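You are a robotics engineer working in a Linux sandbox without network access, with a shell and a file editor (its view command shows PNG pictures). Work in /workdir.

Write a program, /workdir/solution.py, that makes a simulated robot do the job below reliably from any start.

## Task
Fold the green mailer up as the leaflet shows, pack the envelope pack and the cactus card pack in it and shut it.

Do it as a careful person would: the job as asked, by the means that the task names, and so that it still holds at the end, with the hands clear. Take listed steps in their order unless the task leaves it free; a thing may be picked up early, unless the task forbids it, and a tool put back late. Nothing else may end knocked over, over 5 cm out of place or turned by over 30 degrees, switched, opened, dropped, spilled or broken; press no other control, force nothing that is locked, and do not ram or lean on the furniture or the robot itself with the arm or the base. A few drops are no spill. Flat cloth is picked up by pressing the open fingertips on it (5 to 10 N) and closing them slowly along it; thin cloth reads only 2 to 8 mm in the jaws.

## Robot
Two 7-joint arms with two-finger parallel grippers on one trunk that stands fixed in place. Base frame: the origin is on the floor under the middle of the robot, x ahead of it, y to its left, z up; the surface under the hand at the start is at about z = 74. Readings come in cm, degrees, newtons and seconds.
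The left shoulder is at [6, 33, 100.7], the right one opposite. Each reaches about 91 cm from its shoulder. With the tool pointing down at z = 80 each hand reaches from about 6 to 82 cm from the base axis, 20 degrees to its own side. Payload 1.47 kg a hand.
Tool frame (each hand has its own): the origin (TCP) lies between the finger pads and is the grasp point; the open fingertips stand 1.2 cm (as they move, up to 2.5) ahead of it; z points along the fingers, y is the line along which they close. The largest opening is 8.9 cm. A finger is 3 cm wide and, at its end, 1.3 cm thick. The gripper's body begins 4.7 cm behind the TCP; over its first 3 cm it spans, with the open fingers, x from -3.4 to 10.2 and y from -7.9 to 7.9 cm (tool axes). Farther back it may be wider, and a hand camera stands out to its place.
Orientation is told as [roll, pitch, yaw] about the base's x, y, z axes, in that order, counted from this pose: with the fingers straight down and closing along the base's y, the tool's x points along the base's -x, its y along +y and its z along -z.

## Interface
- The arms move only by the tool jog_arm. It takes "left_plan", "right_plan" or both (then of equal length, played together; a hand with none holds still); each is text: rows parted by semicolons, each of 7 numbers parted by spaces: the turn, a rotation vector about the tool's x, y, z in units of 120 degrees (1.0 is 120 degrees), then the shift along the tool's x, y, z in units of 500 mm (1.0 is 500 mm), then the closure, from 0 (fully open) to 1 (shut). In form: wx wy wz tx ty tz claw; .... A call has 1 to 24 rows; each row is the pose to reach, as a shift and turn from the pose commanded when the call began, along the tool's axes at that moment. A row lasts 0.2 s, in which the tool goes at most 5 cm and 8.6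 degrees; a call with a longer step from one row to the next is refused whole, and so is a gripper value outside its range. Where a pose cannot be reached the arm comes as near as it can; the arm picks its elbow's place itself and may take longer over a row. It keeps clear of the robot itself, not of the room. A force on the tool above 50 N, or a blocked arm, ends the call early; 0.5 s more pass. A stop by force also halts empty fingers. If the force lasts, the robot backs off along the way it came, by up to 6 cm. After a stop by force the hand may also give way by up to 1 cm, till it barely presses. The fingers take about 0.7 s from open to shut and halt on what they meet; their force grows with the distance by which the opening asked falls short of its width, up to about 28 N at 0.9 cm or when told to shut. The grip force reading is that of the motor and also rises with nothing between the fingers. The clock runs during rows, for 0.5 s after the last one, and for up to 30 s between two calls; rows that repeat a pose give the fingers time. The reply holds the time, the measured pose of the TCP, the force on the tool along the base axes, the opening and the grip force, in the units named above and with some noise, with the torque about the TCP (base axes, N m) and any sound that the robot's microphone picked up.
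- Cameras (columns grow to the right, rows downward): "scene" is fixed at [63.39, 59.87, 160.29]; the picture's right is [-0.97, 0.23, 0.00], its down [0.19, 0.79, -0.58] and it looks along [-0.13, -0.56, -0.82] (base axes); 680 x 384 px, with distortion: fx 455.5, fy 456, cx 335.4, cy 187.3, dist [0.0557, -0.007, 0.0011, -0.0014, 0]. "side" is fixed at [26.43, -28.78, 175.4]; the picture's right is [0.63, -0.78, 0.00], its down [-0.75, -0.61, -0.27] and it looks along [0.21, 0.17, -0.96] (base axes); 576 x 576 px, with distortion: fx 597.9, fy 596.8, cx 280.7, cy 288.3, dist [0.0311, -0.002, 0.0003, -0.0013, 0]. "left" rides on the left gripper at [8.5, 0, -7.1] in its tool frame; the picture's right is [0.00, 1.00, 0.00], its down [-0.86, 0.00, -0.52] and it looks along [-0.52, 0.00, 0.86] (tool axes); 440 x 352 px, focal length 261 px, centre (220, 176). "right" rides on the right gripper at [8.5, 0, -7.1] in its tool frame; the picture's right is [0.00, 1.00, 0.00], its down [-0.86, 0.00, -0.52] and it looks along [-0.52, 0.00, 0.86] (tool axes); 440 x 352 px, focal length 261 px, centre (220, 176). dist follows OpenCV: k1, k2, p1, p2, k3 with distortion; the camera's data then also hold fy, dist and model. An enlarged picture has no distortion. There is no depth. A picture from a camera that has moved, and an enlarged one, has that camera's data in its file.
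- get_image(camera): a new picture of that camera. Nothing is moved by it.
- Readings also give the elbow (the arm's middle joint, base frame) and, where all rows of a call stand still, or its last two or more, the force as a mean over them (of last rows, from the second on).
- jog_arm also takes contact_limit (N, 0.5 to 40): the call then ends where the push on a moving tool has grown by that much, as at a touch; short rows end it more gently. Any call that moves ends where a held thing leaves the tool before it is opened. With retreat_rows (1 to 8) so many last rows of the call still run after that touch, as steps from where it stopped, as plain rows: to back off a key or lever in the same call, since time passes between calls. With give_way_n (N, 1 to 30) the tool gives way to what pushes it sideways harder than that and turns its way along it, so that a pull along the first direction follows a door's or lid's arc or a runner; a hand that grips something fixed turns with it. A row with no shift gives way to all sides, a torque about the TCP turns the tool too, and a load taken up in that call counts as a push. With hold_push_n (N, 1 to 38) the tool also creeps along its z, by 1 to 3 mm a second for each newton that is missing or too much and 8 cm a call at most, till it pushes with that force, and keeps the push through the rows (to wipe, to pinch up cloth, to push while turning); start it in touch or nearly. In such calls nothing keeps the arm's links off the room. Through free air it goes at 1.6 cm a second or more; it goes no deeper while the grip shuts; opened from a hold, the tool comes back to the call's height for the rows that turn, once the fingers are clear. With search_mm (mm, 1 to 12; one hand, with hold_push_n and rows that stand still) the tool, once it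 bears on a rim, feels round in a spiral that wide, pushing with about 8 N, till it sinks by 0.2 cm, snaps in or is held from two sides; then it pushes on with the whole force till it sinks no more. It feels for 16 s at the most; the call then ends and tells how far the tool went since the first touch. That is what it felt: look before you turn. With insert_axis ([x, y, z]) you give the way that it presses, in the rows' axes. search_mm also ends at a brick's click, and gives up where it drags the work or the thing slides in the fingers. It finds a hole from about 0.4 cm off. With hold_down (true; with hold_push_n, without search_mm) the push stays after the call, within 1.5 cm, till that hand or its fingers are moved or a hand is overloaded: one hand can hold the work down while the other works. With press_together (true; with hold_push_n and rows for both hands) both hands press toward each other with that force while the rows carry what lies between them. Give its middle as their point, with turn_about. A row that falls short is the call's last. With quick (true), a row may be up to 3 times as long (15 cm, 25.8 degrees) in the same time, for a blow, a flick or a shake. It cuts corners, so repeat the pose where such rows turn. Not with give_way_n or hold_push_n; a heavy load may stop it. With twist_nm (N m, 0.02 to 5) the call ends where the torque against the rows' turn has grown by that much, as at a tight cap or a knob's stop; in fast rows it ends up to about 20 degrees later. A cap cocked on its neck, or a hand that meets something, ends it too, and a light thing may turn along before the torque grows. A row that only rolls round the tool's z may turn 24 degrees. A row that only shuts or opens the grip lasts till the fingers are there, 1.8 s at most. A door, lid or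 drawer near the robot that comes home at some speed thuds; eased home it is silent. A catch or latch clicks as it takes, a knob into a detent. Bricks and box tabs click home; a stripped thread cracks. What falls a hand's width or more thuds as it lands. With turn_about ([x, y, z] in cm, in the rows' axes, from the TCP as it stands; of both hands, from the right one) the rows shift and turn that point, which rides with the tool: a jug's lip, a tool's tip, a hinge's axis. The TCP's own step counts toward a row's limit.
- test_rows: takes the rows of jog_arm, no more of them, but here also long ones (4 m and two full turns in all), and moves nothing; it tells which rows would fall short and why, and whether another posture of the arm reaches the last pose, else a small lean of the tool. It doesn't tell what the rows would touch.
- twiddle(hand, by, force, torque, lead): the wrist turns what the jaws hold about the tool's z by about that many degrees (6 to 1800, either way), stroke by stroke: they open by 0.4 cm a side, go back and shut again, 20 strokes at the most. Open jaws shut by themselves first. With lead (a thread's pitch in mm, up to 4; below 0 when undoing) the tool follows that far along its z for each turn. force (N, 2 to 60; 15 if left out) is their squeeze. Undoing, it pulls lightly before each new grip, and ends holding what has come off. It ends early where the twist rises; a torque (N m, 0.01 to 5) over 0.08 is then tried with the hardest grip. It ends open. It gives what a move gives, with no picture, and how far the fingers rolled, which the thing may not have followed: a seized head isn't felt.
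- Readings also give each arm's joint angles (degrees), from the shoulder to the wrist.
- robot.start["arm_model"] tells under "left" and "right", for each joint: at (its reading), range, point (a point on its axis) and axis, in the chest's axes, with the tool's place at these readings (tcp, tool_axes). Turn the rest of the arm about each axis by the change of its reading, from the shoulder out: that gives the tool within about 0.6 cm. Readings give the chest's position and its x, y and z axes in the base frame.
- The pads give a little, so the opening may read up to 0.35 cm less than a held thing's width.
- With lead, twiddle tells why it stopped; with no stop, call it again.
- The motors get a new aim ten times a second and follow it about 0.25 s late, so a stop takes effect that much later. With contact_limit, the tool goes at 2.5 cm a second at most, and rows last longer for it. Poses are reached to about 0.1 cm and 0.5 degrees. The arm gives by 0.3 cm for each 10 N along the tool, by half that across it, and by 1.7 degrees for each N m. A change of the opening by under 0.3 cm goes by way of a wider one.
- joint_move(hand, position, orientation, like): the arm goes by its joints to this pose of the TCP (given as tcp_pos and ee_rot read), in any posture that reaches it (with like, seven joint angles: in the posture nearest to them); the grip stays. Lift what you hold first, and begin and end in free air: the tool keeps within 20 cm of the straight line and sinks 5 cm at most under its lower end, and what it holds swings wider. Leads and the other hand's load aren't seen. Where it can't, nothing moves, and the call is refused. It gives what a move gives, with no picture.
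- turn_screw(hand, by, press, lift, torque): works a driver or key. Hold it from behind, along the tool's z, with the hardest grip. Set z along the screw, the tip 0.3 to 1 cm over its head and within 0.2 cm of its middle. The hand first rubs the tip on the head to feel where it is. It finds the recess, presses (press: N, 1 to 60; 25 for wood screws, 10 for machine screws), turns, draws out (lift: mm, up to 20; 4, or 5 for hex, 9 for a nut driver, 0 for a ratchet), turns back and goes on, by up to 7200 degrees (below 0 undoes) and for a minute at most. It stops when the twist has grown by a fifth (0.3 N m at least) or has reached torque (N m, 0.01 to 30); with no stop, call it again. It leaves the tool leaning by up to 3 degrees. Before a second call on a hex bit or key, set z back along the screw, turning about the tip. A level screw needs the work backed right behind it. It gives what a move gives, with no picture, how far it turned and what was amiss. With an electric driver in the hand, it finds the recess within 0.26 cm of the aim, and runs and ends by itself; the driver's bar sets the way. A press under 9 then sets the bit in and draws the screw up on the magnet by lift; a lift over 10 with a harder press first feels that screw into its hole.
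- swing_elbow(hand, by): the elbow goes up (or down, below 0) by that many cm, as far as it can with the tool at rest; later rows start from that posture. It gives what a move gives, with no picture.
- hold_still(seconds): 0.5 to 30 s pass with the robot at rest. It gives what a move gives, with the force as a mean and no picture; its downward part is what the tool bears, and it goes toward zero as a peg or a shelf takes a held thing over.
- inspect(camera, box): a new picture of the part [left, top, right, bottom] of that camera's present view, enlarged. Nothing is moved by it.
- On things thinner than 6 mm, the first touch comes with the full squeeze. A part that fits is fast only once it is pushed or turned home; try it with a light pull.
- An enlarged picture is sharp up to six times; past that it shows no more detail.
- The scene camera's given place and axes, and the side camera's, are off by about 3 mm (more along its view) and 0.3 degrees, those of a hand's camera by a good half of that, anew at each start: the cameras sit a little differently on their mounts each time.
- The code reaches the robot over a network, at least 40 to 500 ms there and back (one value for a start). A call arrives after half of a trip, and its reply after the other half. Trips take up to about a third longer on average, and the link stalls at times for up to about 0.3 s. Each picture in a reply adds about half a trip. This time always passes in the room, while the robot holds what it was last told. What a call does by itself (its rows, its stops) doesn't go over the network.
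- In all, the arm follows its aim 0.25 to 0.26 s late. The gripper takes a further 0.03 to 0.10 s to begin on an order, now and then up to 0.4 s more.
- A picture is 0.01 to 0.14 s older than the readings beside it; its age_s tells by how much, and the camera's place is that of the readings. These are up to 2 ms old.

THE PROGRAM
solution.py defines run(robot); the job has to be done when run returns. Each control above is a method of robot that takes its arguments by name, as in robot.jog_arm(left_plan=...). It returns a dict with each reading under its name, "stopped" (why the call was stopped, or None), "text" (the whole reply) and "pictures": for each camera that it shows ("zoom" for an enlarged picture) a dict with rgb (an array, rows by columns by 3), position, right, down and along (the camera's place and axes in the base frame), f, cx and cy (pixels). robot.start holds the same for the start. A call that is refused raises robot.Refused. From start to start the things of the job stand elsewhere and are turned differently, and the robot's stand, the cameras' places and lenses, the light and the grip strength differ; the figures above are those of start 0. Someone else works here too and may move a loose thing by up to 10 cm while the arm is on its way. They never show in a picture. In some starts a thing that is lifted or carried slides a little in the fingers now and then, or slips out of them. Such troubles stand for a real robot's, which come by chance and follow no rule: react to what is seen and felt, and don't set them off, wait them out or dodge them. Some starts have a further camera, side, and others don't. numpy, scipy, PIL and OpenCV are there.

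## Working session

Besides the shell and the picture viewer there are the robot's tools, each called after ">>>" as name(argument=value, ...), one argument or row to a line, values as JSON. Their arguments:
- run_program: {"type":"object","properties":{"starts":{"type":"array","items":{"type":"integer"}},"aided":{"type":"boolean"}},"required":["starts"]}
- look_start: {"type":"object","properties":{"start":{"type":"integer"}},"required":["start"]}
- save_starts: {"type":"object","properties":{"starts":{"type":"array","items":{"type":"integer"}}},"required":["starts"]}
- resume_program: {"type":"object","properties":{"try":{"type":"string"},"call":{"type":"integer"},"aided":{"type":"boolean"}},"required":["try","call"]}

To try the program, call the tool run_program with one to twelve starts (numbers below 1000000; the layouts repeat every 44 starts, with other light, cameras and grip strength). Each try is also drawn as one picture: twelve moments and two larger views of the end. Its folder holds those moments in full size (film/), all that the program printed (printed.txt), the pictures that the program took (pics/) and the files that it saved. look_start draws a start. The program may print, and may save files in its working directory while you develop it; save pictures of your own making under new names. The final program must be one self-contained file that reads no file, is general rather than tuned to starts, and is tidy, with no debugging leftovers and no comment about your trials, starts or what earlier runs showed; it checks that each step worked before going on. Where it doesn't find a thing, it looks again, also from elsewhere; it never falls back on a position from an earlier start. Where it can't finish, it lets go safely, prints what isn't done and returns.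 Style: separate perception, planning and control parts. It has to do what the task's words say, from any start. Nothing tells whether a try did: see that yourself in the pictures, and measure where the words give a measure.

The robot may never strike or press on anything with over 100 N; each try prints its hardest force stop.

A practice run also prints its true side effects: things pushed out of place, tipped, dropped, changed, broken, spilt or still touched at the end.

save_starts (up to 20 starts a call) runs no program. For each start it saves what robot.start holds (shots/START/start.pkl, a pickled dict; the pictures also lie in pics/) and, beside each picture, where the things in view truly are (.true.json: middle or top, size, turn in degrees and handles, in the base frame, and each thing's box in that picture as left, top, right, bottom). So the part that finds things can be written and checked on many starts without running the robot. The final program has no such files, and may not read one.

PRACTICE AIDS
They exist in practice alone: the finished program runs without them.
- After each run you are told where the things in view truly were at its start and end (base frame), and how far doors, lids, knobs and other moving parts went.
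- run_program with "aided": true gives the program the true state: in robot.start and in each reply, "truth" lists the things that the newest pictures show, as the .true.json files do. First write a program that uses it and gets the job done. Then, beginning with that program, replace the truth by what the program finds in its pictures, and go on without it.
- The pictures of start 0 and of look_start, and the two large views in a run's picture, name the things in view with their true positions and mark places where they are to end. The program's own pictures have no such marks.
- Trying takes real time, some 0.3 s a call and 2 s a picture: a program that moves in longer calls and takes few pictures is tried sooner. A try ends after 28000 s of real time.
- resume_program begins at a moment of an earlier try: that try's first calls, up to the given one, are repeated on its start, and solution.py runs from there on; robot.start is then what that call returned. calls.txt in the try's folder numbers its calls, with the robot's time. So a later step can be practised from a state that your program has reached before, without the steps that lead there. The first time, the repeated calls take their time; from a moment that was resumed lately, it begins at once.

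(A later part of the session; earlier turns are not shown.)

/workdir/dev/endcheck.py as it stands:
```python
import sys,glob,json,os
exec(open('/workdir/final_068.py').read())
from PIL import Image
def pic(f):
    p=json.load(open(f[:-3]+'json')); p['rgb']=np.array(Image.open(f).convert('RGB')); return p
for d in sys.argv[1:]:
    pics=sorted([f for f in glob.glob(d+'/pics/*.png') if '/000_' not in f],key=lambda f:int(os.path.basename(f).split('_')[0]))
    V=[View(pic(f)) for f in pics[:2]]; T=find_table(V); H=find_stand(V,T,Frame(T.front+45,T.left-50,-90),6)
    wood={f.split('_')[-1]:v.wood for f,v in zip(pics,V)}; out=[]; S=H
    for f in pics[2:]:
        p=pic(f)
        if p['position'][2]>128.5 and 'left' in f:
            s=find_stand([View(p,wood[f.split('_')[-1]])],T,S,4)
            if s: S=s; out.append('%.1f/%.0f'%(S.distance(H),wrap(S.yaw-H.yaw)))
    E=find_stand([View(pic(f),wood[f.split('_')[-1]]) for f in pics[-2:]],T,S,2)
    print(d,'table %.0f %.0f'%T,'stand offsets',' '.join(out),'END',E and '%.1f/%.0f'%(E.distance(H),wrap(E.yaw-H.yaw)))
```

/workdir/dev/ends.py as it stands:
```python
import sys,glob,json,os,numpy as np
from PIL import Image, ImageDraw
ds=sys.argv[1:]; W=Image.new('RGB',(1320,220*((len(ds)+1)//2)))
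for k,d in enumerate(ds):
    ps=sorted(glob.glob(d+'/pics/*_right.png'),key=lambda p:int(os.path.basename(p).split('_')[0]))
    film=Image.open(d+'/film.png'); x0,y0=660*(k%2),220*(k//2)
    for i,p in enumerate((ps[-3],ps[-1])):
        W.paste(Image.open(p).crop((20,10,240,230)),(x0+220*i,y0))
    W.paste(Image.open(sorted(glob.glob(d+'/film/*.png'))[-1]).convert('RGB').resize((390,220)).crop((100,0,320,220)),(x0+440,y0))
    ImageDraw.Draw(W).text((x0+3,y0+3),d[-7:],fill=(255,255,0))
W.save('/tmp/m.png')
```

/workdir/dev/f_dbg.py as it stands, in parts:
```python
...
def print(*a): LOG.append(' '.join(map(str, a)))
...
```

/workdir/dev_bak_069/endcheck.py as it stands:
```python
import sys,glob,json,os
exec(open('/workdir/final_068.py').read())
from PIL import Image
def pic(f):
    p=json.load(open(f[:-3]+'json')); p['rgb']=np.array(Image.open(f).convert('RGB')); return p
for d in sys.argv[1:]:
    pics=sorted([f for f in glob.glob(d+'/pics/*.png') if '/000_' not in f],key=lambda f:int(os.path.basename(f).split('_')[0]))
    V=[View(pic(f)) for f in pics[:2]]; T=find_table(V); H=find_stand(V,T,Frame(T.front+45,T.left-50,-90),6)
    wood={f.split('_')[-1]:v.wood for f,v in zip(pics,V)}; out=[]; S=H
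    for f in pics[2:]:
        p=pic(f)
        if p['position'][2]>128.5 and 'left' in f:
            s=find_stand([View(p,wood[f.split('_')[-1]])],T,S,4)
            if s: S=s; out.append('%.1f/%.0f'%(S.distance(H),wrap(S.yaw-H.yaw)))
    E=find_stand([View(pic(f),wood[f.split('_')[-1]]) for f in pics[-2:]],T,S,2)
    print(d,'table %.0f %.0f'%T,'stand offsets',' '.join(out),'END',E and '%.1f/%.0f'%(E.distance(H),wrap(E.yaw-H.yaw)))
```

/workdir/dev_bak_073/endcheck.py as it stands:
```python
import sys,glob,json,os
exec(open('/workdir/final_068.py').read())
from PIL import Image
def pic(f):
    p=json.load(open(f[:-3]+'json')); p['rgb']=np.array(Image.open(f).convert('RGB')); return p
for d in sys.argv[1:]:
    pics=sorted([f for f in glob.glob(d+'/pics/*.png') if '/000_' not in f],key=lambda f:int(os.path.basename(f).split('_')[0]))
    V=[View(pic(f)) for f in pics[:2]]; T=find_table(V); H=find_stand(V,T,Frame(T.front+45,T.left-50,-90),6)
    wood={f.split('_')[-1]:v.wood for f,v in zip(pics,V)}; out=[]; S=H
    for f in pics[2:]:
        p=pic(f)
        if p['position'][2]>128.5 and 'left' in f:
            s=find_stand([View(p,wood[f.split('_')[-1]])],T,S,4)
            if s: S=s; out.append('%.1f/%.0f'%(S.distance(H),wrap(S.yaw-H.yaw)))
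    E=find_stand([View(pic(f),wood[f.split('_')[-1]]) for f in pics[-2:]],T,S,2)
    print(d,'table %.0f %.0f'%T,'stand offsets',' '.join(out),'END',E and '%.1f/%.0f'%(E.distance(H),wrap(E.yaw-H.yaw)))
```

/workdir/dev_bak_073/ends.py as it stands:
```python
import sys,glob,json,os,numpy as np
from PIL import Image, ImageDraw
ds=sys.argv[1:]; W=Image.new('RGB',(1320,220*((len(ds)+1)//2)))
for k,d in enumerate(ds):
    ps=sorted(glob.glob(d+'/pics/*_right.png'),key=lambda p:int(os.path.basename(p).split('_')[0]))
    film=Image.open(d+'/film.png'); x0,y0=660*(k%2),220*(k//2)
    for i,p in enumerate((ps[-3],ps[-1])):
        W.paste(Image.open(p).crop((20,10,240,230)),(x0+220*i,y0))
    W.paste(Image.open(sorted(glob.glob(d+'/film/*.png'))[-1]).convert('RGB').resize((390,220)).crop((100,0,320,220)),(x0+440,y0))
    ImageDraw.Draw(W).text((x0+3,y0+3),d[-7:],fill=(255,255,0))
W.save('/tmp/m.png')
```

>>> run_program(
  starts=[88,89,90,94,95,98],
  aided=false,
)

```text
start 88: the program ran to its end; ended at 912 s after 436 calls; force stops 0; side effects: none; picture: runs/078_start88/film.png
truly, at the start (base frame, cm): green mailer middle [51.8, 8.9, 74.2], turned 4.0 degrees; envelope pack middle [59.1, -14.4, 74.8], turned 133.0 degrees; green mailer inside top [51.8, 9.3, 74.3], turned 4.0 degrees; cactus card pack middle [39.2, -22.9, 74.9], turned 137.0 degrees; green mailer lid middle [50.5, 26.4, 74.2], turned to -0.0 degrees (shut 90.0, open 0.0); green mailer back wall middle [51.1, 17.7, 74.2], turned to -0.1 degrees (shut 90.0, open 0.0); green mailer left lid wing middle [40.0, 25.8, 74.1], turned to 0.3 degrees (shut 90.0, open 0.0); green mailer left back ear middle [39.8, 16.7, 74.1], turned to 0.1 degrees (shut 90.0, open 0.0);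 green mailer tuck flap middle [49.8, 34.8, 74.1], turned to 0.0 degrees (shut 90.0, open 0.0); green mailer right lid wing middle [60.9, 27.4, 74.2], turned to -0.0 degrees (shut 90.0, open 0.0); green mailer right back ear middle [62.6, 18.4, 74.2], turned to -0.0 degrees (shut 90.0, open 0.0); green mailer left outer wall middle [39.8, 7.9, 74.1], turned to 0.3 degrees (shut 90.0, open 0.0); green mailer left wall top middle [36.5, 7.7, 74.1], turned to 0.1 degrees (shut 90.0, open 0.0); green mailer right outer wall middle [63.9, 9.8, 74.3], turned to 0.7 degrees (shut 90.0, open 0.0); green mailer left front ear middle [41.1, -0.7, 74.1], turned to 0.1 degrees (shut 90.0, open 0.0); green mailer left inner wall middle [33.4, 7.4, 74.1], turned to 0.1 degrees (shut 90.0, open 0.0)
truly, at the end (base frame, cm): green mailer middle [50.8, 3.7, 74.1], turned -84.0 degrees; envelope pack middle [51.1, 4.0, 75.0], turned -174.0 degrees; green mailer inside top [51.2, 3.7, 74.2], turned -84.0 degrees; cactus card pack middle [51.4, 4.0, 76.7], turned -174.0 degrees; green mailer left wall top middle [50.0, 12.5, 80.1], turned to 88.1 degrees (shut 90.0, open 0.0); green mailer left front ear middle [46.7, 12.2, 77.0], turned to 89.5 degrees (shut 90.0, open 0.0); green mailer left outer wall middle [49.9, 12.8, 77.1], turned to 89.5 degrees (shut 90.0, open 0.0); green mailer left inner wall middle [50.0, 12.3, 77.2], turned to 91.2 degrees (shut 90.0, open 0.0); tea towel middle [50.5, -59.8, 74.1]; green mailer left lid wing middle [50.4, 11.4, 77.7], turned to 103.2 degrees (shut 90.0, open 0.0); green mailer left back ear middle [53.3, 12.9, 77.1], turned to 89.5 degrees (shut 90.0, open 0.0); green mailer right wall top middle [51.7, -5.1, 80.1], turned to 88.1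 degrees (shut 90.0, open 0.0)
truly, parts that move: green mailer lid turns from 90 (shut) to 0 (open) degrees: -0 at the start, -0 to -0 on the way, -0 at the end; green mailer back wall turns from 90 (shut) to 0 (open) degrees: -0.1 at the start, -0.1 to 0 on the way, 0 at the end; green mailer left lid wing turns from 90 (shut) to 0 (open) degrees: 0.3 at the start, 0.3 to 0.3 on the way, 0.3 at the end; green mailer left back ear turns from 90 (shut) to 0 (open) degrees: 0.1 at the start, 0.1 to 0.4 on the way, 0.4 at the end; green mailer tuck flap turns from 90 (shut) to 0 (open) degrees: 0 at the start, 0 to 0 on the way, 0 at the end; green mailer right lid wing turns from 90 (shut) to 0 (open) degrees: -0 at the start, -0 to -0 on the way, -0 at the end; green mailer right back ear turns from 90 (shut) to 0 (open) degrees: -0 at the start, -0 to -0 on the way, -0 at the end; green mailer left outer wall turns from 90 (shut) to 0 (open) degrees: 0.3 at the start, 0.3 to 0.3 on the way, 0.3 at the end
The mailer is folded, packed and shut.

start 89: the program ran to its end; ended at 1256 s after 589 calls; force stops 0; side effects: none; picture: runs/078_start89/film.png
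truly, at the start (base frame, cm): green mailer middle [53.9, 11.4, 74.2], turned -116.0 degrees; envelope pack middle [64.4, -21.3, 74.8], turned 106.0 degrees; green mailer inside top [54.3, 11.2, 74.3], turned -116.0 degrees; cactus card pack middle [43.5, -22.8, 74.9], turned -164.0 degrees; green mailer front wall middle [46.0, 15.2, 74.2], turned to 0.0 degrees (shut 90.0, open 0.0); green mailer right front ear middle [41.1, 4.8, 74.1], turned to 0.4 degrees (shut 90.0, open 0.0); green mailer left front ear middle [51.0, 25.4, 74.3], turned to -0.0 degrees (shut 90.0, open 0.0); green mailer right outer wall middle [48.7, 0.5, 74.1], turned to 0.5 degrees (shut 90.0, open 0.0); green mailer left outer wall middle [59.2, 22.3, 74.3], turned to -0.1 degrees (shut 90.0, open 0.0); green mailer back wall middle [61.9, 7.5, 74.2], turned to 0.2 degrees (shut 90.0, open 0.0); green mailer right wall top middle [47.3, -2.5, 74.1], turned to 0.0 degrees (shut 90.0, open 0.0); green mailer left wall top middle [60.6, 25.2, 74.3], turned to -0.0 degrees (shut 90.0, open 0.0); green mailer right inner wall middle [45.9, -5.3, 74.1], turned to 0.0 degrees (shut 90.0, open 0.0); green mailer right back ear middle [56.8, -2.7, 74.1], turned to 0.5 degrees (shut 90.0, open 0.0); green mailer left back ear middle [66.7, 17.9, 74.3], turned to 0.0 degrees (shut 90.0, open 0.0); green mailer left inner wall middle [61.9, 28.0, 74.3], turned to -0.0 degrees (shut 90.0, open 0.0)
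truly, at the end (base frame, cm): green mailer middle [51.4, 3.6, 74.1], turned -85.0 degrees; envelope pack middle [52.4, 3.5, 75.0], turned -176.0 degrees; green mailer inside top [51.8, 3.6, 74.2], turned -85.0 degrees; cactus card pack middle [52.8, 3.5, 76.7], turned 4.0 degrees; green mailer left wall top middle [50.7, 12.4, 80.1], turned to 87.8 degrees (shut 90.0, open 0.0); green mailer left front ear middle [47.4, 12.1, 77.0], turned to 89.5 degrees (shut 90.0, open 0.0); green mailer left outer wall middle [50.7, 12.7, 77.1], turned to 89.5 degrees (shut 90.0, open 0.0); green mailer left inner wall middle [50.7, 12.1, 77.2], turned to 91.5 degrees (shut 90.0, open 0.0); green mailer left lid wing middle [51.2, 11.3, 77.7], turned to 103.2 degrees (shut 90.0, open 0.0); green mailer left back ear middle [54.1, 12.7, 77.1], turned to 89.5 degrees (shut 90.0, open 0.0); tea towel middle [55.5, -59.8, 74.1]; green mailer right wall top middle [52.2, -5.3, 80.1], turned to 88.4 degrees (shut 90.0, open 0.0)
truly, parts that move: green mailer front wall turns from 90 (shut) to 0 (open) degrees: 0 at the start, 0 to 0 on the way, 0 at the end; green mailer right front ear turns from 90 (shut) to 0 (open) degrees: 0.4 at the start, 0.4 to 0.5 on the way, 0.5 at the end; green mailer left front ear turns from 90 (shut) to 0 (open) degrees: -0 at the start, -0 to -0 on the way, -0 at the end; green mailer right outer wall turns from 90 (shut) to 0 (open) degrees: 0.5 at the start, 0.5 to 0.5 on the way, 0.5 at the end; green mailer left outer wall turns from 90 (shut) to 0 (open) degrees: -0.1 at the start, -0.1 to -0.1 on the way, -0.1 at the end; green mailer back wall turns from 90 (shut) to 0 (open) degrees: 0.2 at the start, 0.1 to 0.2 on the way, 0.1 at the end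; green mailer right wall top turns from 90 (shut) to 0 (open) degrees: 0 at the start, 0 to 0.2 on the way, 0.2 at the end; green mailer left wall top turns from 90 (shut) to 0 (open) degrees: -0 at the start, -0 to -0 on the way, -0 at the end
The mailer is folded, packed and shut.

start 90: the program ran to its end; ended at 750 s after 369 calls; force stops 0; side effects: none; picture: runs/078_start90/film.png
truly, at the start (base frame, cm): green mailer middle [43.6, 23.1, 74.1], turned -62.0 degrees; envelope pack middle [56.8, -2.8, 74.8], turned -124.0 degrees; green mailer inside top [43.9, 23.3, 74.2], turned -62.0 degrees; cactus card pack middle [42.1, -8.2, 74.9], turned -73.0 degrees; green mailer left back ear middle [45.8, 37.3, 74.1], turned to 0.0 degrees (shut 90.0, open 0.0); green mailer left outer wall middle [37.8, 33.8, 74.1], turned to -0.0 degrees (shut 90.0, open 0.0); green mailer left wall top middle [36.3, 36.6, 74.1], turned to 0.0 degrees (shut 90.0, open 0.0); green mailer left lid wing middle [54.2, 40.8, 74.1], turned to 0.0 degrees (shut 90.0, open 0.0); green mailer left inner wall middle [34.8, 39.4, 74.1], turned to 0.0 degrees (shut 90.0, open 0.0); green mailer back wall middle [51.4, 27.3, 74.1], turned to -0.0 degrees (shut 90.0, open 0.0); green mailer lid middle [59.1, 31.5, 74.1], turned to -0.0 degrees (shut 90.0, open 0.0); green mailer left front ear middle [30.5, 29.1, 74.1], turned to -0.0 degrees (shut 90.0, open 0.0); green mailer front wall middle [35.8, 19.0, 74.1], turned to 0.0 degrees (shut 90.0, open 0.0); green mailer tuck flap middle [66.5, 35.5, 74.1], turned to -0.0 degrees (shut 90.0, open 0.0); green mailer right inner wall middle [52.4, 6.8, 74.1], turned to 0.0 degrees (shut 90.0, open 0.0);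 green mailer right back ear middle [56.7, 17.2, 74.1], turned to 0.0 degrees (shut 90.0, open 0.0)
truly, at the end (base frame, cm): green mailer middle [50.1, 4.4, 74.1], turned -87.0 degrees; envelope pack middle [50.8, 4.7, 75.0], turned 2.0 degrees; green mailer inside top [50.5, 4.4, 74.2], turned -87.0 degrees; cactus card pack middle [50.5, 4.7, 76.7], turned 2.0 degrees; tea towel middle [50.5, -49.8, 74.1]; green mailer left wall top middle [49.6, 13.3, 80.1], turned to 88.0 degrees (shut 90.0, open 0.0); green mailer left front ear middle [46.3, 13.1, 77.0], turned to 89.5 degrees (shut 90.0, open 0.0); green mailer left outer wall middle [49.6, 13.5, 77.1], turned to 89.5 degrees (shut 90.0, open 0.0); green mailer left inner wall middle [49.6, 13.0, 77.2], turned to 91.3 degrees (shut 90.0, open 0.0); green mailer left lid wing middle [50.0, 12.2, 77.7], turned to 103.2 degrees (shut 90.0, open 0.0); green mailer left back ear middle [53.0, 13.5, 77.1], turned to 89.5 degrees (shut 90.0, open 0.0); green mailer right wall top middle [50.5, -4.4, 80.1], turned to 89.1 degrees (shut 90.0, open 0.0)
truly, parts that move: green mailer left back ear turns from 90 (shut) to 0 (open) degrees: 0 at the start, 0 to 0 on the way, 0 at the end; green mailer left outer wall turns from 90 (shut) to 0 (open) degrees: -0 at the start, -0 to -0 on the way, 0 at the end; green mailer left wall top turns from 90 (shut) to 0 (open) degrees: 0 at the start, 0 to 0 on the way, -0 at the end; green mailer left lid wing turns from 90 (shut) to 0 (open) degrees: 0 at the start, 0 to 0 on the way, 0 at the end; green mailer left inner wall turns from 90 (shut) to 0 (open) degrees: 0 at the start, 0 to 0 on the way, 0 at the end; green mailer back wall turns from 90 (shut) to 0 (open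) degrees: -0 at the start, -0 to -0 on the way, -0 at the end; green mailer lid turns from 90 (shut) to 0 (open) degrees: -0 at the start, -0 to -0 on the way, 0 at the end; green mailer left front ear turns from 90 (shut) to 0 (open) degrees: -0 at the start, -0 to -0 on the way, -0 at the end
The mailer is folded, packed and shut.

start 94: the program ran to its end; ended at 892 s after 401 calls; force stops 0; side effects: none; picture: runs/078_start94/film.png
truly, at the start (base frame, cm): green mailer middle [47.8, 14.5, 74.1], turned -88.0 degrees; envelope pack middle [54.3, -16.0, 74.8], turned -169.0 degrees; green mailer inside top [48.2, 14.5, 74.2], turned -88.0 degrees; cactus card pack middle [60.9, -26.8, 74.9], turned 49.0 degrees; green mailer front wall middle [38.9, 14.2, 74.1], turned to 0.0 degrees (shut 90.0, open 0.0); green mailer left front ear middle [38.7, 25.6, 74.1], turned to -0.0 degrees (shut 90.0, open 0.0); green mailer left outer wall middle [47.3, 26.6, 74.1], turned to -0.0 degrees (shut 90.0, open 0.0); green mailer left wall top middle [47.2, 29.8, 74.1], turned to 0.0 degrees (shut 90.0, open 0.0); green mailer back wall middle [56.6, 14.8, 74.1], turned to -0.0 degrees (shut 90.0, open 0.0); green mailer right front ear middle [39.5, 2.7, 74.1], turned to -0.0 degrees (shut 90.0, open 0.0); green mailer right outer wall middle [48.2, 2.4, 74.1], turned to -0.0 degrees (shut 90.0, open 0.0); green mailer left back ear middle [56.0, 26.2, 74.1], turned to 0.0 degrees (shut 90.0, open 0.0); green mailer left inner wall middle [47.1, 33.0, 74.1], turned to 0.0 degrees (shut 90.0, open 0.0); tea towel middle [60.5, -54.8, 74.1]; green mailer right wall top middle [48.3, -0.8, 74.1], turned to 0.0 degrees (shut 90.0, open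 0.0); green mailer right back ear middle [56.8, 3.4, 74.1], turned to 0.0 degrees (shut 90.0, open 0.0)
truly, at the end (base frame, cm): green mailer middle [49.9, 3.7, 74.1], turned -86.0 degrees; envelope pack middle [50.5, 3.6, 75.0], turned 4.0 degrees; green mailer inside top [50.3, 3.7, 74.2], turned -86.0 degrees; cactus card pack middle [50.3, 3.6, 76.7], turned -176.0 degrees; green mailer left wall top middle [49.3, 12.5, 80.1], turned to 87.9 degrees (shut 90.0, open 0.0); green mailer left front ear middle [46.1, 12.3, 77.0], turned to 89.5 degrees (shut 90.0, open 0.0); green mailer left outer wall middle [49.3, 12.7, 77.1], turned to 89.5 degrees (shut 90.0, open 0.0); green mailer left inner wall middle [49.3, 12.2, 77.2], turned to 91.4 degrees (shut 90.0, open 0.0); green mailer left lid wing middle [49.7, 11.4, 77.7], turned to 103.2 degrees (shut 90.0, open 0.0); green mailer left back ear middle [52.7, 12.7, 77.1], turned to 89.5 degrees (shut 90.0, open 0.0); tea towel middle [60.5, -54.8, 74.1]; green mailer right wall top middle [50.5, -5.2, 80.1], turned to 87.7 degrees (shut 90.0, open 0.0)
truly, parts that move: green mailer front wall turns from 90 (shut) to 0 (open) degrees: 0 at the start, 0 to 0 on the way, -0 at the end; green mailer left front ear turns from 90 (shut) to 0 (open) degrees: -0 at the start, -0 to -0 on the way, -0 at the end; green mailer left outer wall turns from 90 (shut) to 0 (open) degrees: -0 at the start, -0 to -0 on the way, 0 at the end; green mailer left wall top turns from 90 (shut) to 0 (open) degrees: 0 at the start, 0 to 0 on the way, 0 at the end; green mailer back wall turns from 90 (shut) to 0 (open) degrees: -0 at the start, -0 to -0 on the way, 0 at the end; green mailer right front ear turns from 90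 (shut) to 0 (open) degrees: -0 at the start, -0 to -0 on the way, -0 at the end; green mailer right outer wall turns from 90 (shut) to 0 (open) degrees: -0 at the start, -0 to -0 on the way, 0 at the end; green mailer left back ear turns from 90 (shut) to 0 (open) degrees: 0 at the start, 0 to 0 on the way, 0 at the end
The mailer is folded, packed and shut.

start 95: the program ran to its end; ended at 862 s after 407 calls; force stops 0; side effects: none; picture: runs/078_start95/film.png
truly, at the start (base frame, cm): green mailer middle [63.8, 27.2, 74.1], turned 164.0 degrees; envelope pack middle [60.3, -19.0, 74.8], turned 129.0 degrees; green mailer inside top [63.7, 26.9, 74.2], turned 164.0 degrees; cactus card pack middle [45.8, -23.1, 74.9], turned -59.0 degrees; tea towel middle [55.5, -54.8, 74.1]; green mailer right back ear middle [50.5, 22.0, 74.1], turned to 0.0 degrees (shut 90.0, open 0.0); green mailer right inner wall middle [46.0, 32.3, 74.1], turned to 0.0 degrees (shut 90.0, open 0.0); green mailer right lid wing middle [48.9, 13.0, 74.1], turned to 0.0 degrees (shut 90.0, open 0.0); green mailer right wall top middle [49.1, 31.4, 74.1], turned to 0.0 degrees (shut 90.0, open 0.0); green mailer right outer wall middle [52.2, 30.5, 74.1], turned to -0.0 degrees (shut 90.0, open 0.0); green mailer back wall middle [61.4, 18.7, 74.1], turned to -0.0 degrees (shut 90.0, open 0.0); green mailer lid middle [59.0, 10.3, 74.1], turned to -0.0 degrees (shut 90.0, open 0.0); green mailer right front ear middle [55.2, 38.7, 74.1], turned to -0.0 degrees (shut 90.0, open 0.0); green mailer tuck flap middle [56.7, 2.2, 74.1], turned to -0.0 degrees (shut 90.0, open 0.0); green mailer front wall middle [66.2, 35.7, 74.1], turned to 0.0 degrees (shut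 90.0, open 0.0)
truly, at the end (base frame, cm): green mailer middle [50.9, 3.9, 74.1], turned -88.0 degrees; envelope pack middle [51.6, 3.7, 75.0], turned -179.0 degrees; green mailer inside top [51.3, 3.9, 74.2], turned -88.0 degrees; cactus card pack middle [51.7, 3.9, 76.7], turned 1.0 degrees; green mailer left wall top middle [50.6, 12.8, 80.1], turned to 88.2 degrees (shut 90.0, open 0.0); green mailer left front ear middle [47.4, 12.6, 77.0], turned to 89.5 degrees (shut 90.0, open 0.0); green mailer left outer wall middle [50.6, 13.0, 77.1], turned to 89.5 degrees (shut 90.0, open 0.0); green mailer left inner wall middle [50.6, 12.5, 77.2], turned to 91.1 degrees (shut 90.0, open 0.0); tea towel middle [55.5, -54.8, 74.1]; green mailer left lid wing middle [51.0, 11.6, 77.7], turned to 103.2 degrees (shut 90.0, open 0.0); green mailer left back ear middle [54.0, 12.9, 77.1], turned to 89.5 degrees (shut 90.0, open 0.0); green mailer right wall top middle [51.2, -5.0, 80.1], turned to 87.5 degrees (shut 90.0, open 0.0)
truly, parts that move: green mailer right back ear turns from 90 (shut) to 0 (open) degrees: 0 at the start, 0 to 0 on the way, 0 at the end; green mailer right inner wall turns from 90 (shut) to 0 (open) degrees: 0 at the start, 0 to 0 on the way, 0 at the end; green mailer right lid wing turns from 90 (shut) to 0 (open) degrees: 0 at the start, 0 to 0 on the way, 0 at the end; green mailer right wall top turns from 90 (shut) to 0 (open) degrees: 0 at the start, 0 to 0 on the way, -0 at the end; green mailer right outer wall turns from 90 (shut) to 0 (open) degrees: -0 at the start, -0 to -0 on the way, 0 at the end; green mailer back wall turns from 90 (shut) to 0 (open) degrees: -0 at the start, -0 to -0 on the way, -0 at the end; green mailer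 lid turns from 90 (shut) to 0 (open) degrees: -0 at the start, -0 to -0 on the way, 0 at the end; green mailer right front ear turns from 90 (shut) to 0 (open) degrees: -0 at the start, -0 to -0 on the way, -0 at the end
The mailer is folded, packed and shut.

start 98: the program ran to its end; ended at 734 s after 375 calls; force stops 0; side effects: none; picture: runs/078_start98/film.png
truly, at the start (base frame, cm): green mailer middle [43.7, 13.9, 74.1], turned -79.0 degrees; envelope pack middle [49.0, -15.3, 74.8], turned -35.0 degrees; green mailer inside top [44.1, 14.0, 74.2], turned -79.0 degrees; cactus card pack middle [37.1, -19.8, 74.9], turned -63.0 degrees; green mailer left outer wall middle [41.3, 25.7, 74.1], turned to -0.0 degrees (shut 90.0, open 0.0); green mailer front wall middle [35.1, 12.1, 74.1], turned to 0.0 degrees (shut 90.0, open 0.0); green mailer back wall middle [52.4, 15.6, 74.1], turned to -0.0 degrees (shut 90.0, open 0.0); green mailer left front ear middle [32.9, 23.4, 74.1], turned to -0.0 degrees (shut 90.0, open 0.0); green mailer left wall top middle [40.6, 28.9, 74.1], turned to 0.0 degrees (shut 90.0, open 0.0); green mailer left back ear middle [49.9, 26.8, 74.1], turned to 0.0 degrees (shut 90.0, open 0.0); green mailer right inner wall middle [47.4, -4.3, 74.1], turned to 0.0 degrees (shut 90.0, open 0.0); green mailer left inner wall middle [40.0, 32.0, 74.1], turned to 0.0 degrees (shut 90.0, open 0.0); green mailer right outer wall middle [46.1, 2.0, 74.1], turned to -0.0 degrees (shut 90.0, open 0.0); green mailer right wall top middle [46.8, -1.1, 74.1], turned to 0.0 degrees (shut 90.0, open 0.0); green mailer right front ear middle [37.5, 0.9, 74.1], turned to -0.0 degrees (shut 90.0, open 0.0); green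 mailer right back ear middle [54.5, 4.4, 74.1], turned to 0.0 degrees (shut 90.0, open 0.0)
truly, at the end (base frame, cm): green mailer middle [49.5, 3.7, 74.1], turned -89.0 degrees; envelope pack middle [49.6, 3.6, 75.0], turned -1.0 degrees; green mailer inside top [49.9, 3.7, 74.2], turned -89.0 degrees; cactus card pack middle [49.8, 3.7, 76.7], turned -1.0 degrees; green mailer left wall top middle [49.4, 12.6, 80.1], turned to 87.7 degrees (shut 90.0, open 0.0); tea towel middle [45.5, -59.8, 74.1]; green mailer left front ear middle [46.1, 12.5, 77.0], turned to 89.5 degrees (shut 90.0, open 0.0); green mailer left outer wall middle [49.4, 12.8, 77.1], turned to 89.5 degrees (shut 90.0, open 0.0); green mailer left inner wall middle [49.4, 12.3, 77.2], turned to 91.6 degrees (shut 90.0, open 0.0); green mailer left lid wing middle [49.8, 11.4, 77.7], turned to 103.2 degrees (shut 90.0, open 0.0); green mailer left back ear middle [52.8, 12.6, 77.1], turned to 89.5 degrees (shut 90.0, open 0.0); green mailer right wall top middle [49.6, -5.2, 80.1], turned to 88.3 degrees (shut 90.0, open 0.0); green mailer right front ear middle [46.3, -5.2, 77.0], turned to 89.5 degrees (shut 90.0, open 0.0)
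truly, parts that move: green mailer left outer wall turns from 90 (shut) to 0 (open) degrees: -0 at the start, -0 to -0 on the way, 0 at the end; green mailer front wall turns from 90 (shut) to 0 (open) degrees: 0 at the start, 0 to 0 on the way, -0 at the end; green mailer back wall turns from 90 (shut) to 0 (open) degrees: -0 at the start, -0 to -0 on the way, -0 at the end; green mailer left front ear turns from 90 (shut) to 0 (open) degrees: -0 at the start, -0 to -0 on the way, -0 at the end; green mailer left wall top turns from 90 (shut) to 0 (open) degrees: 0 at the start, 0 to 0 on the way, -0 at the end; green mailer left back ear turns from 90 (shut) to 0 (open) degrees: 0 at the start, 0 to 0 on the way, 0 at the end; green mailer right inner wall turns from 90 (shut) to 0 (open) degrees: 0 at the start, 0 to 0 on the way, 0 at the end; green mailer left inner wall turns from 90 (shut) to 0 (open) degrees: 0 at the start, 0 to 0 on the way, 0 at the end
The mailer is folded, packed and shut.
```

```bash
cd /workdir; python3 dev/ends.py runs/078_start*; python3 dev/endcheck.py runs/078_start* 2>&1 | cut -c1-220; cat runs/078_start*/printed.txt
```

```text
runs/078_start88 table 30 39 stand offsets 0.1/1 6.4/8 5.1/9 0.7/4 0.7/4 END 0.8/4
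runs/078_start89 table 35 39 stand offsets 0.4/-1 11.9/4 12.0/3 9.8/1 5.7/10 3.5/10 1.1/3 1.2/3 1.1/3 1.1/3 END 0.6/4
runs/078_start90 table 30 49 stand offsets 0.2/0 0.2/-0 END 0.1/0
runs/078_start94 table 40 44 stand offsets 0.4/0 0.2/0 0.2/0 END None
runs/078_start95 table 35 44 stand offsets 0.3/-0 0.1/-0 0.2/0 0.1/-0 0.2/-0 END 0.2/0
runs/078_start98 table 25 39 stand offsets 0.4/0 0.3/1 0.3/0 END 0.2/0
The mailer is folded, packed and shut.
The mailer is folded, packed and shut.
The mailer is folded, packed and shut.
The mailer is folded, packed and shut.
The mailer is folded, packed and shut.
The mailer is folded, packed and shut.
```

View /tmp/m.png

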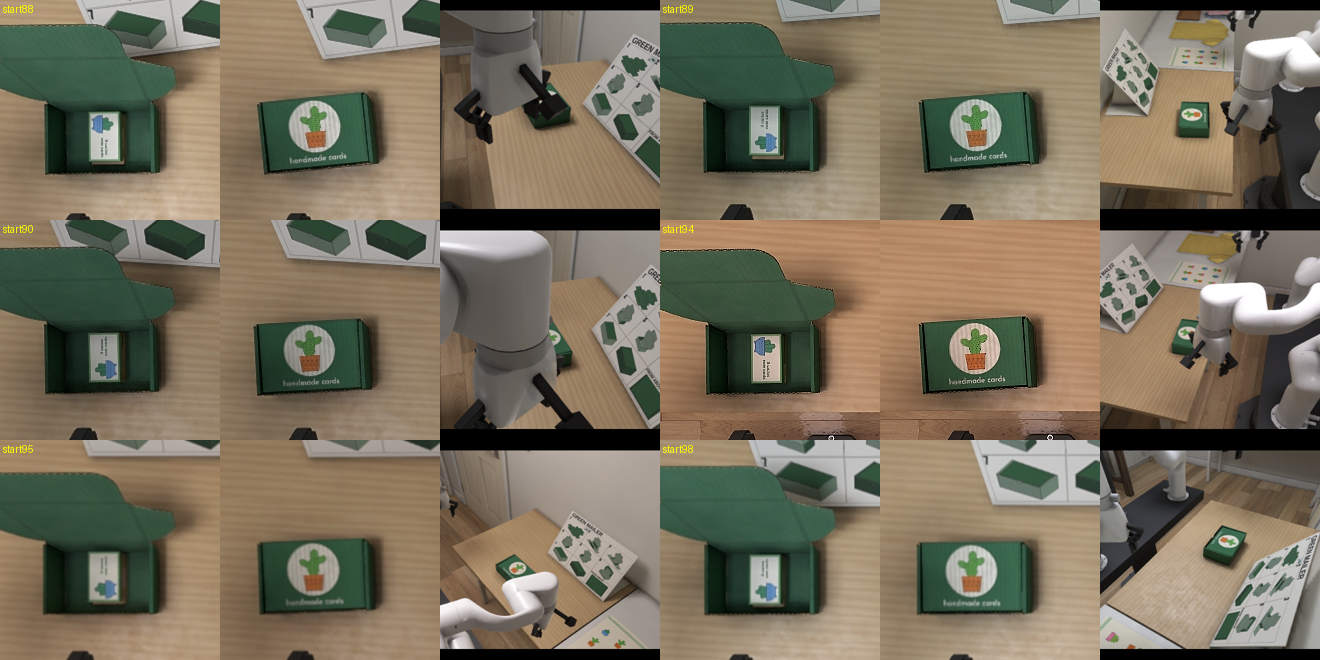

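>>> run_program(
  starts=[100],
  aided=false,
)

```text
start 100: the program ran to its end; ended at 1665 s after 628 calls; force stops 0; side effects: none; picture: runs/079_start100/film.png
truly, at the start (base frame, cm): green mailer middle [57.0, 29.0, 74.2], turned -119.0 degrees; envelope pack middle [63.5, -4.6, 74.8], turned -167.0 degrees; green mailer inside top [57.3, 28.8, 74.3], turned -119.0 degrees; cactus card pack middle [60.5, -16.9, 74.9], turned 134.0 degrees; green mailer right front ear middle [43.8, 23.2, 74.1], turned to 0.3 degrees (shut 90.0, open 0.0); green mailer right inner wall middle [48.1, 12.8, 74.1], turned to -0.0 degrees (shut 90.0, open 0.0); green mailer front wall middle [49.2, 33.3, 74.2], turned to -0.0 degrees (shut 90.0, open 0.0); green mailer right outer wall middle [51.1, 18.4, 74.1], turned to 0.7 degrees (shut 90.0, open 0.0); green mailer right wall top middle [49.6, 15.6, 74.1], turned to -0.0 degrees (shut 90.0, open 0.0); green mailer right back ear middle [59.1, 14.8, 74.1], turned to 1.0 degrees (shut 90.0, open 0.0); green mailer left front ear middle [54.8, 43.2, 74.4], turned to -0.0 degrees (shut 90.0, open 0.0); green mailer right lid wing middle [67.5, 11.3, 74.2], turned to -0.0 degrees (shut 90.0, open 0.0); green mailer left outer wall middle [62.8, 39.6, 74.3], turned to -0.1 degrees (shut 90.0, open 0.0); green mailer back wall middle [64.7, 24.8, 74.2], turned to 0.1 degrees (shut 90.0, open 0.0)
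truly, at the end (base frame, cm): green mailer middle [55.7, 3.2, 74.1], turned -87.0 degrees; envelope pack middle [56.5, 3.3, 75.0], turned 2.0 degrees; cactus card pack middle [56.4, 3.3, 76.7], turned -177.0 degrees; green mailer left wall top middle [55.3, 12.1, 80.1], turned to 88.9 degrees (shut 90.0, open 0.0); green mailer left front ear middle [52.0, 11.9, 77.0], turned to 89.5 degrees (shut 90.0, open 0.0); green mailer left outer wall middle [55.3, 12.3, 77.1], turned to 89.5 degrees (shut 90.0, open 0.0); green mailer left inner wall middle [55.3, 11.8, 77.2], turned to 90.4 degrees (shut 90.0, open 0.0); green mailer left lid wing middle [55.6, 11.0, 77.7], turned to 103.2 degrees (shut 90.0, open 0.0)
truly, parts that move: green mailer right front ear turns from 90 (shut) to 0 (open) degrees: 0.3 at the start, 0.3 to 0.8 on the way, 0.8 at the end; green mailer right inner wall turns from 90 (shut) to 0 (open) degrees: -0 at the start, -0 to -0 on the way, -0 at the end; green mailer front wall turns from 90 (shut) to 0 (open) degrees: -0 at the start, -0 to -0 on the way, -0 at the end; green mailer right outer wall turns from 90 (shut) to 0 (open) degrees: 0.7 at the start, 0.6 to 0.7 on the way, 0.6 at the end; green mailer right wall top turns from 90 (shut) to 0 (open) degrees: -0 at the start, -0 to 0.1 on the way, 0.1 at the end; green mailer right back ear turns from 90 (shut) to 0 (open) degrees: 1 at the start, 1 to 1 on the way, 1 at the end; green mailer left front ear turns from 90 (shut) to 0 (open) degrees: -0 at the start, -0 to -0 on the way, -0 at the end; green mailer right lid wing turns from 90 (shut) to 0 (open) degrees: -0 at the start, -0 to -0 on the way, 0 at the end
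The mailer is folded, packed and shut.
```

```bash
cd /workdir; python3 dev/ends.py runs/079_start*; python3 dev/endcheck.py runs/079_start* 2>&1 | cut -c1-260; cmp solution.py final_078.py && cmp solution.py runs/079_start100/solution.py && echo same; python3 -m pyflakes solution.py
```

```text
runs/079_start100 table 45 49 stand offsets 0.1/0 7.7/2 6.2/1 4.7/2 2.2/5 0.4/5 3.5/7 2.4/4 3.3/2 3.3/2 3.3/2 3.3/2 3.1/2 END 3.2/2
same
python3.13: No module named pyflakes
```

View /workdir/runs/079_start100/film.png

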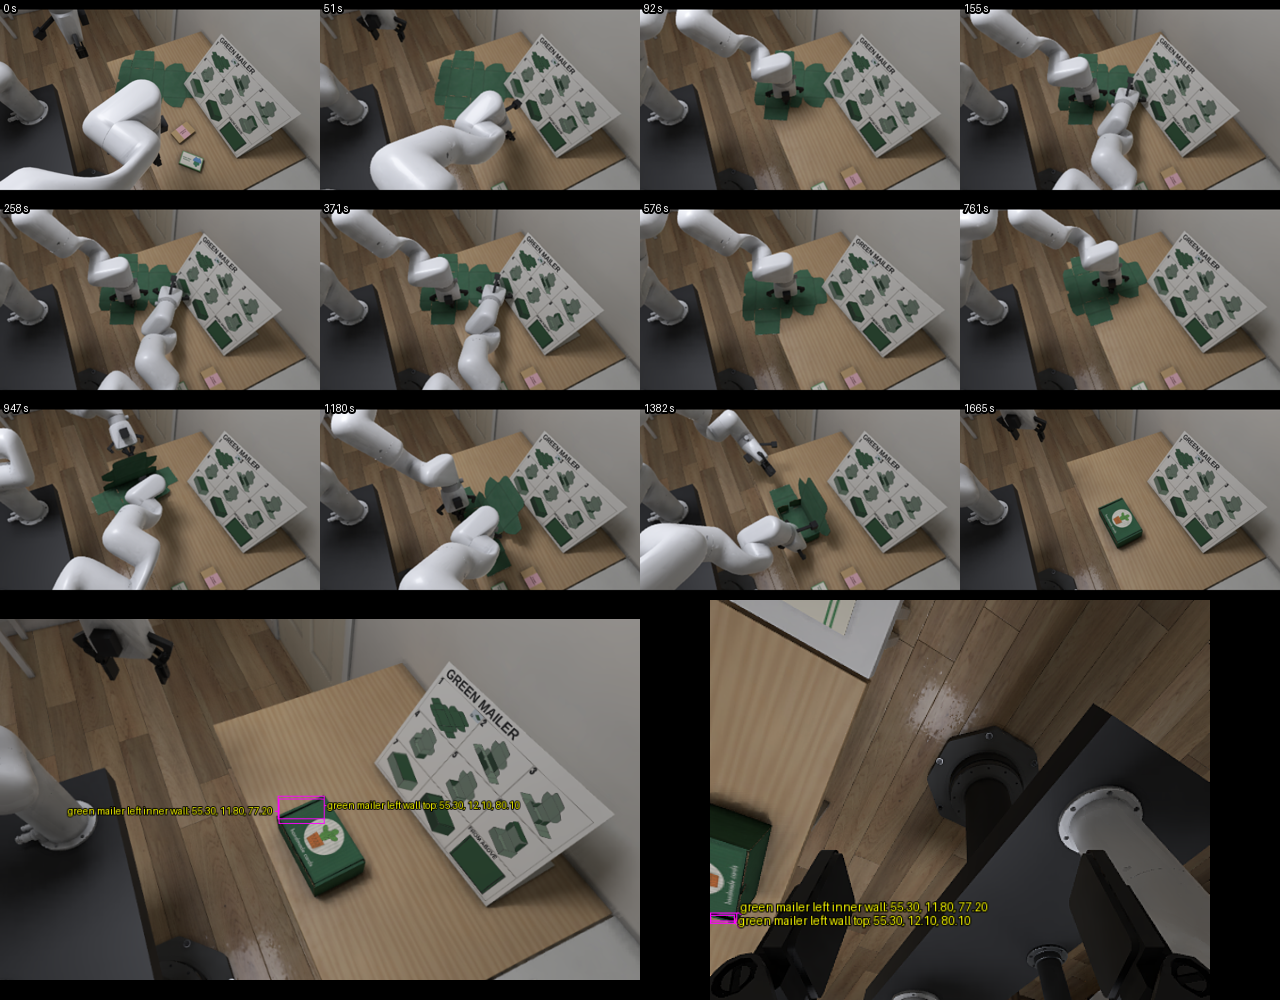

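```bash
cd /workdir && python3 - <<'EOF'
import ast, builtins, dis, types, re
src=open('solution.py').read(); code=compile(src,'s','exec'); g={}; exec(code,g)
used=set()
def walk(c):
    for i in dis.get_instructions(c):
        if i.opname in('LOAD_GLOBAL','LOAD_NAME'):
            used.add(i.argval)
            if i.opname=='LOAD_GLOBAL' and i.argval not in g and not hasattr(builtins,i.argval): print('undefined',c.co_name,i.argval)
    for k in c.co_consts:
        if isinstance(k,types.CodeType): walk(k)
walk(code)
print('unused globals',[n for n in g if n not in used and not n.startswith('__') and n!='run'])
t=ast.parse(src)
attrs={n.attr for n in ast.walk(t) if isinstance(n,ast.Attribute)}
defs={}
for c in [n for n in t.body if isinstance(n,ast.ClassDef)]:
    defs[c.name]={f.name for f in c.body if isinstance(f,ast.FunctionDef)}|{n.attr for n in ast.walk(c) if isinstance(n,ast.Attribute) and isinstance(n.ctx,ast.Store)}
    print(c.name,'unused methods',[f.name for f in c.body if isinstance(f,ast.FunctionDef) and f.name not in attrs and not f.name.startswith('__')])
for var,cls in(('arms','Arms'),('scene','Scene')):
    print(var,'unknown',set(re.findall(r'\b%s\.(\w+)'%var,src))-defs[cls])
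import inspect
for n in ast.walk(t):
    if isinstance(n,ast.Call) and isinstance(n.func,ast.Name) and isinstance(g.get(n.func.id),types.FunctionType) and not any(isinstance(a,ast.Starred) for a in n.args) and all(k.arg for k in n.keywords):
        try: inspect.signature(g[n.func.id]).bind(*n.args,**{k.arg:0 for k in n.keywords})
        except TypeError as e: print('arity',n.lineno,n.func.id,e)
EOF
```

```text
unused globals ['LEFT']
Pose unused methods []
Frame unused methods []
Table unused methods []
View unused methods []
Silhouette unused methods []
Wireframe unused methods []
Failed unused methods []
OutOfReach unused methods []
NoGrip unused methods []
Arms unused methods []
Scene unused methods []
Job unused methods []
arms unknown set()
scene unknown set()
```

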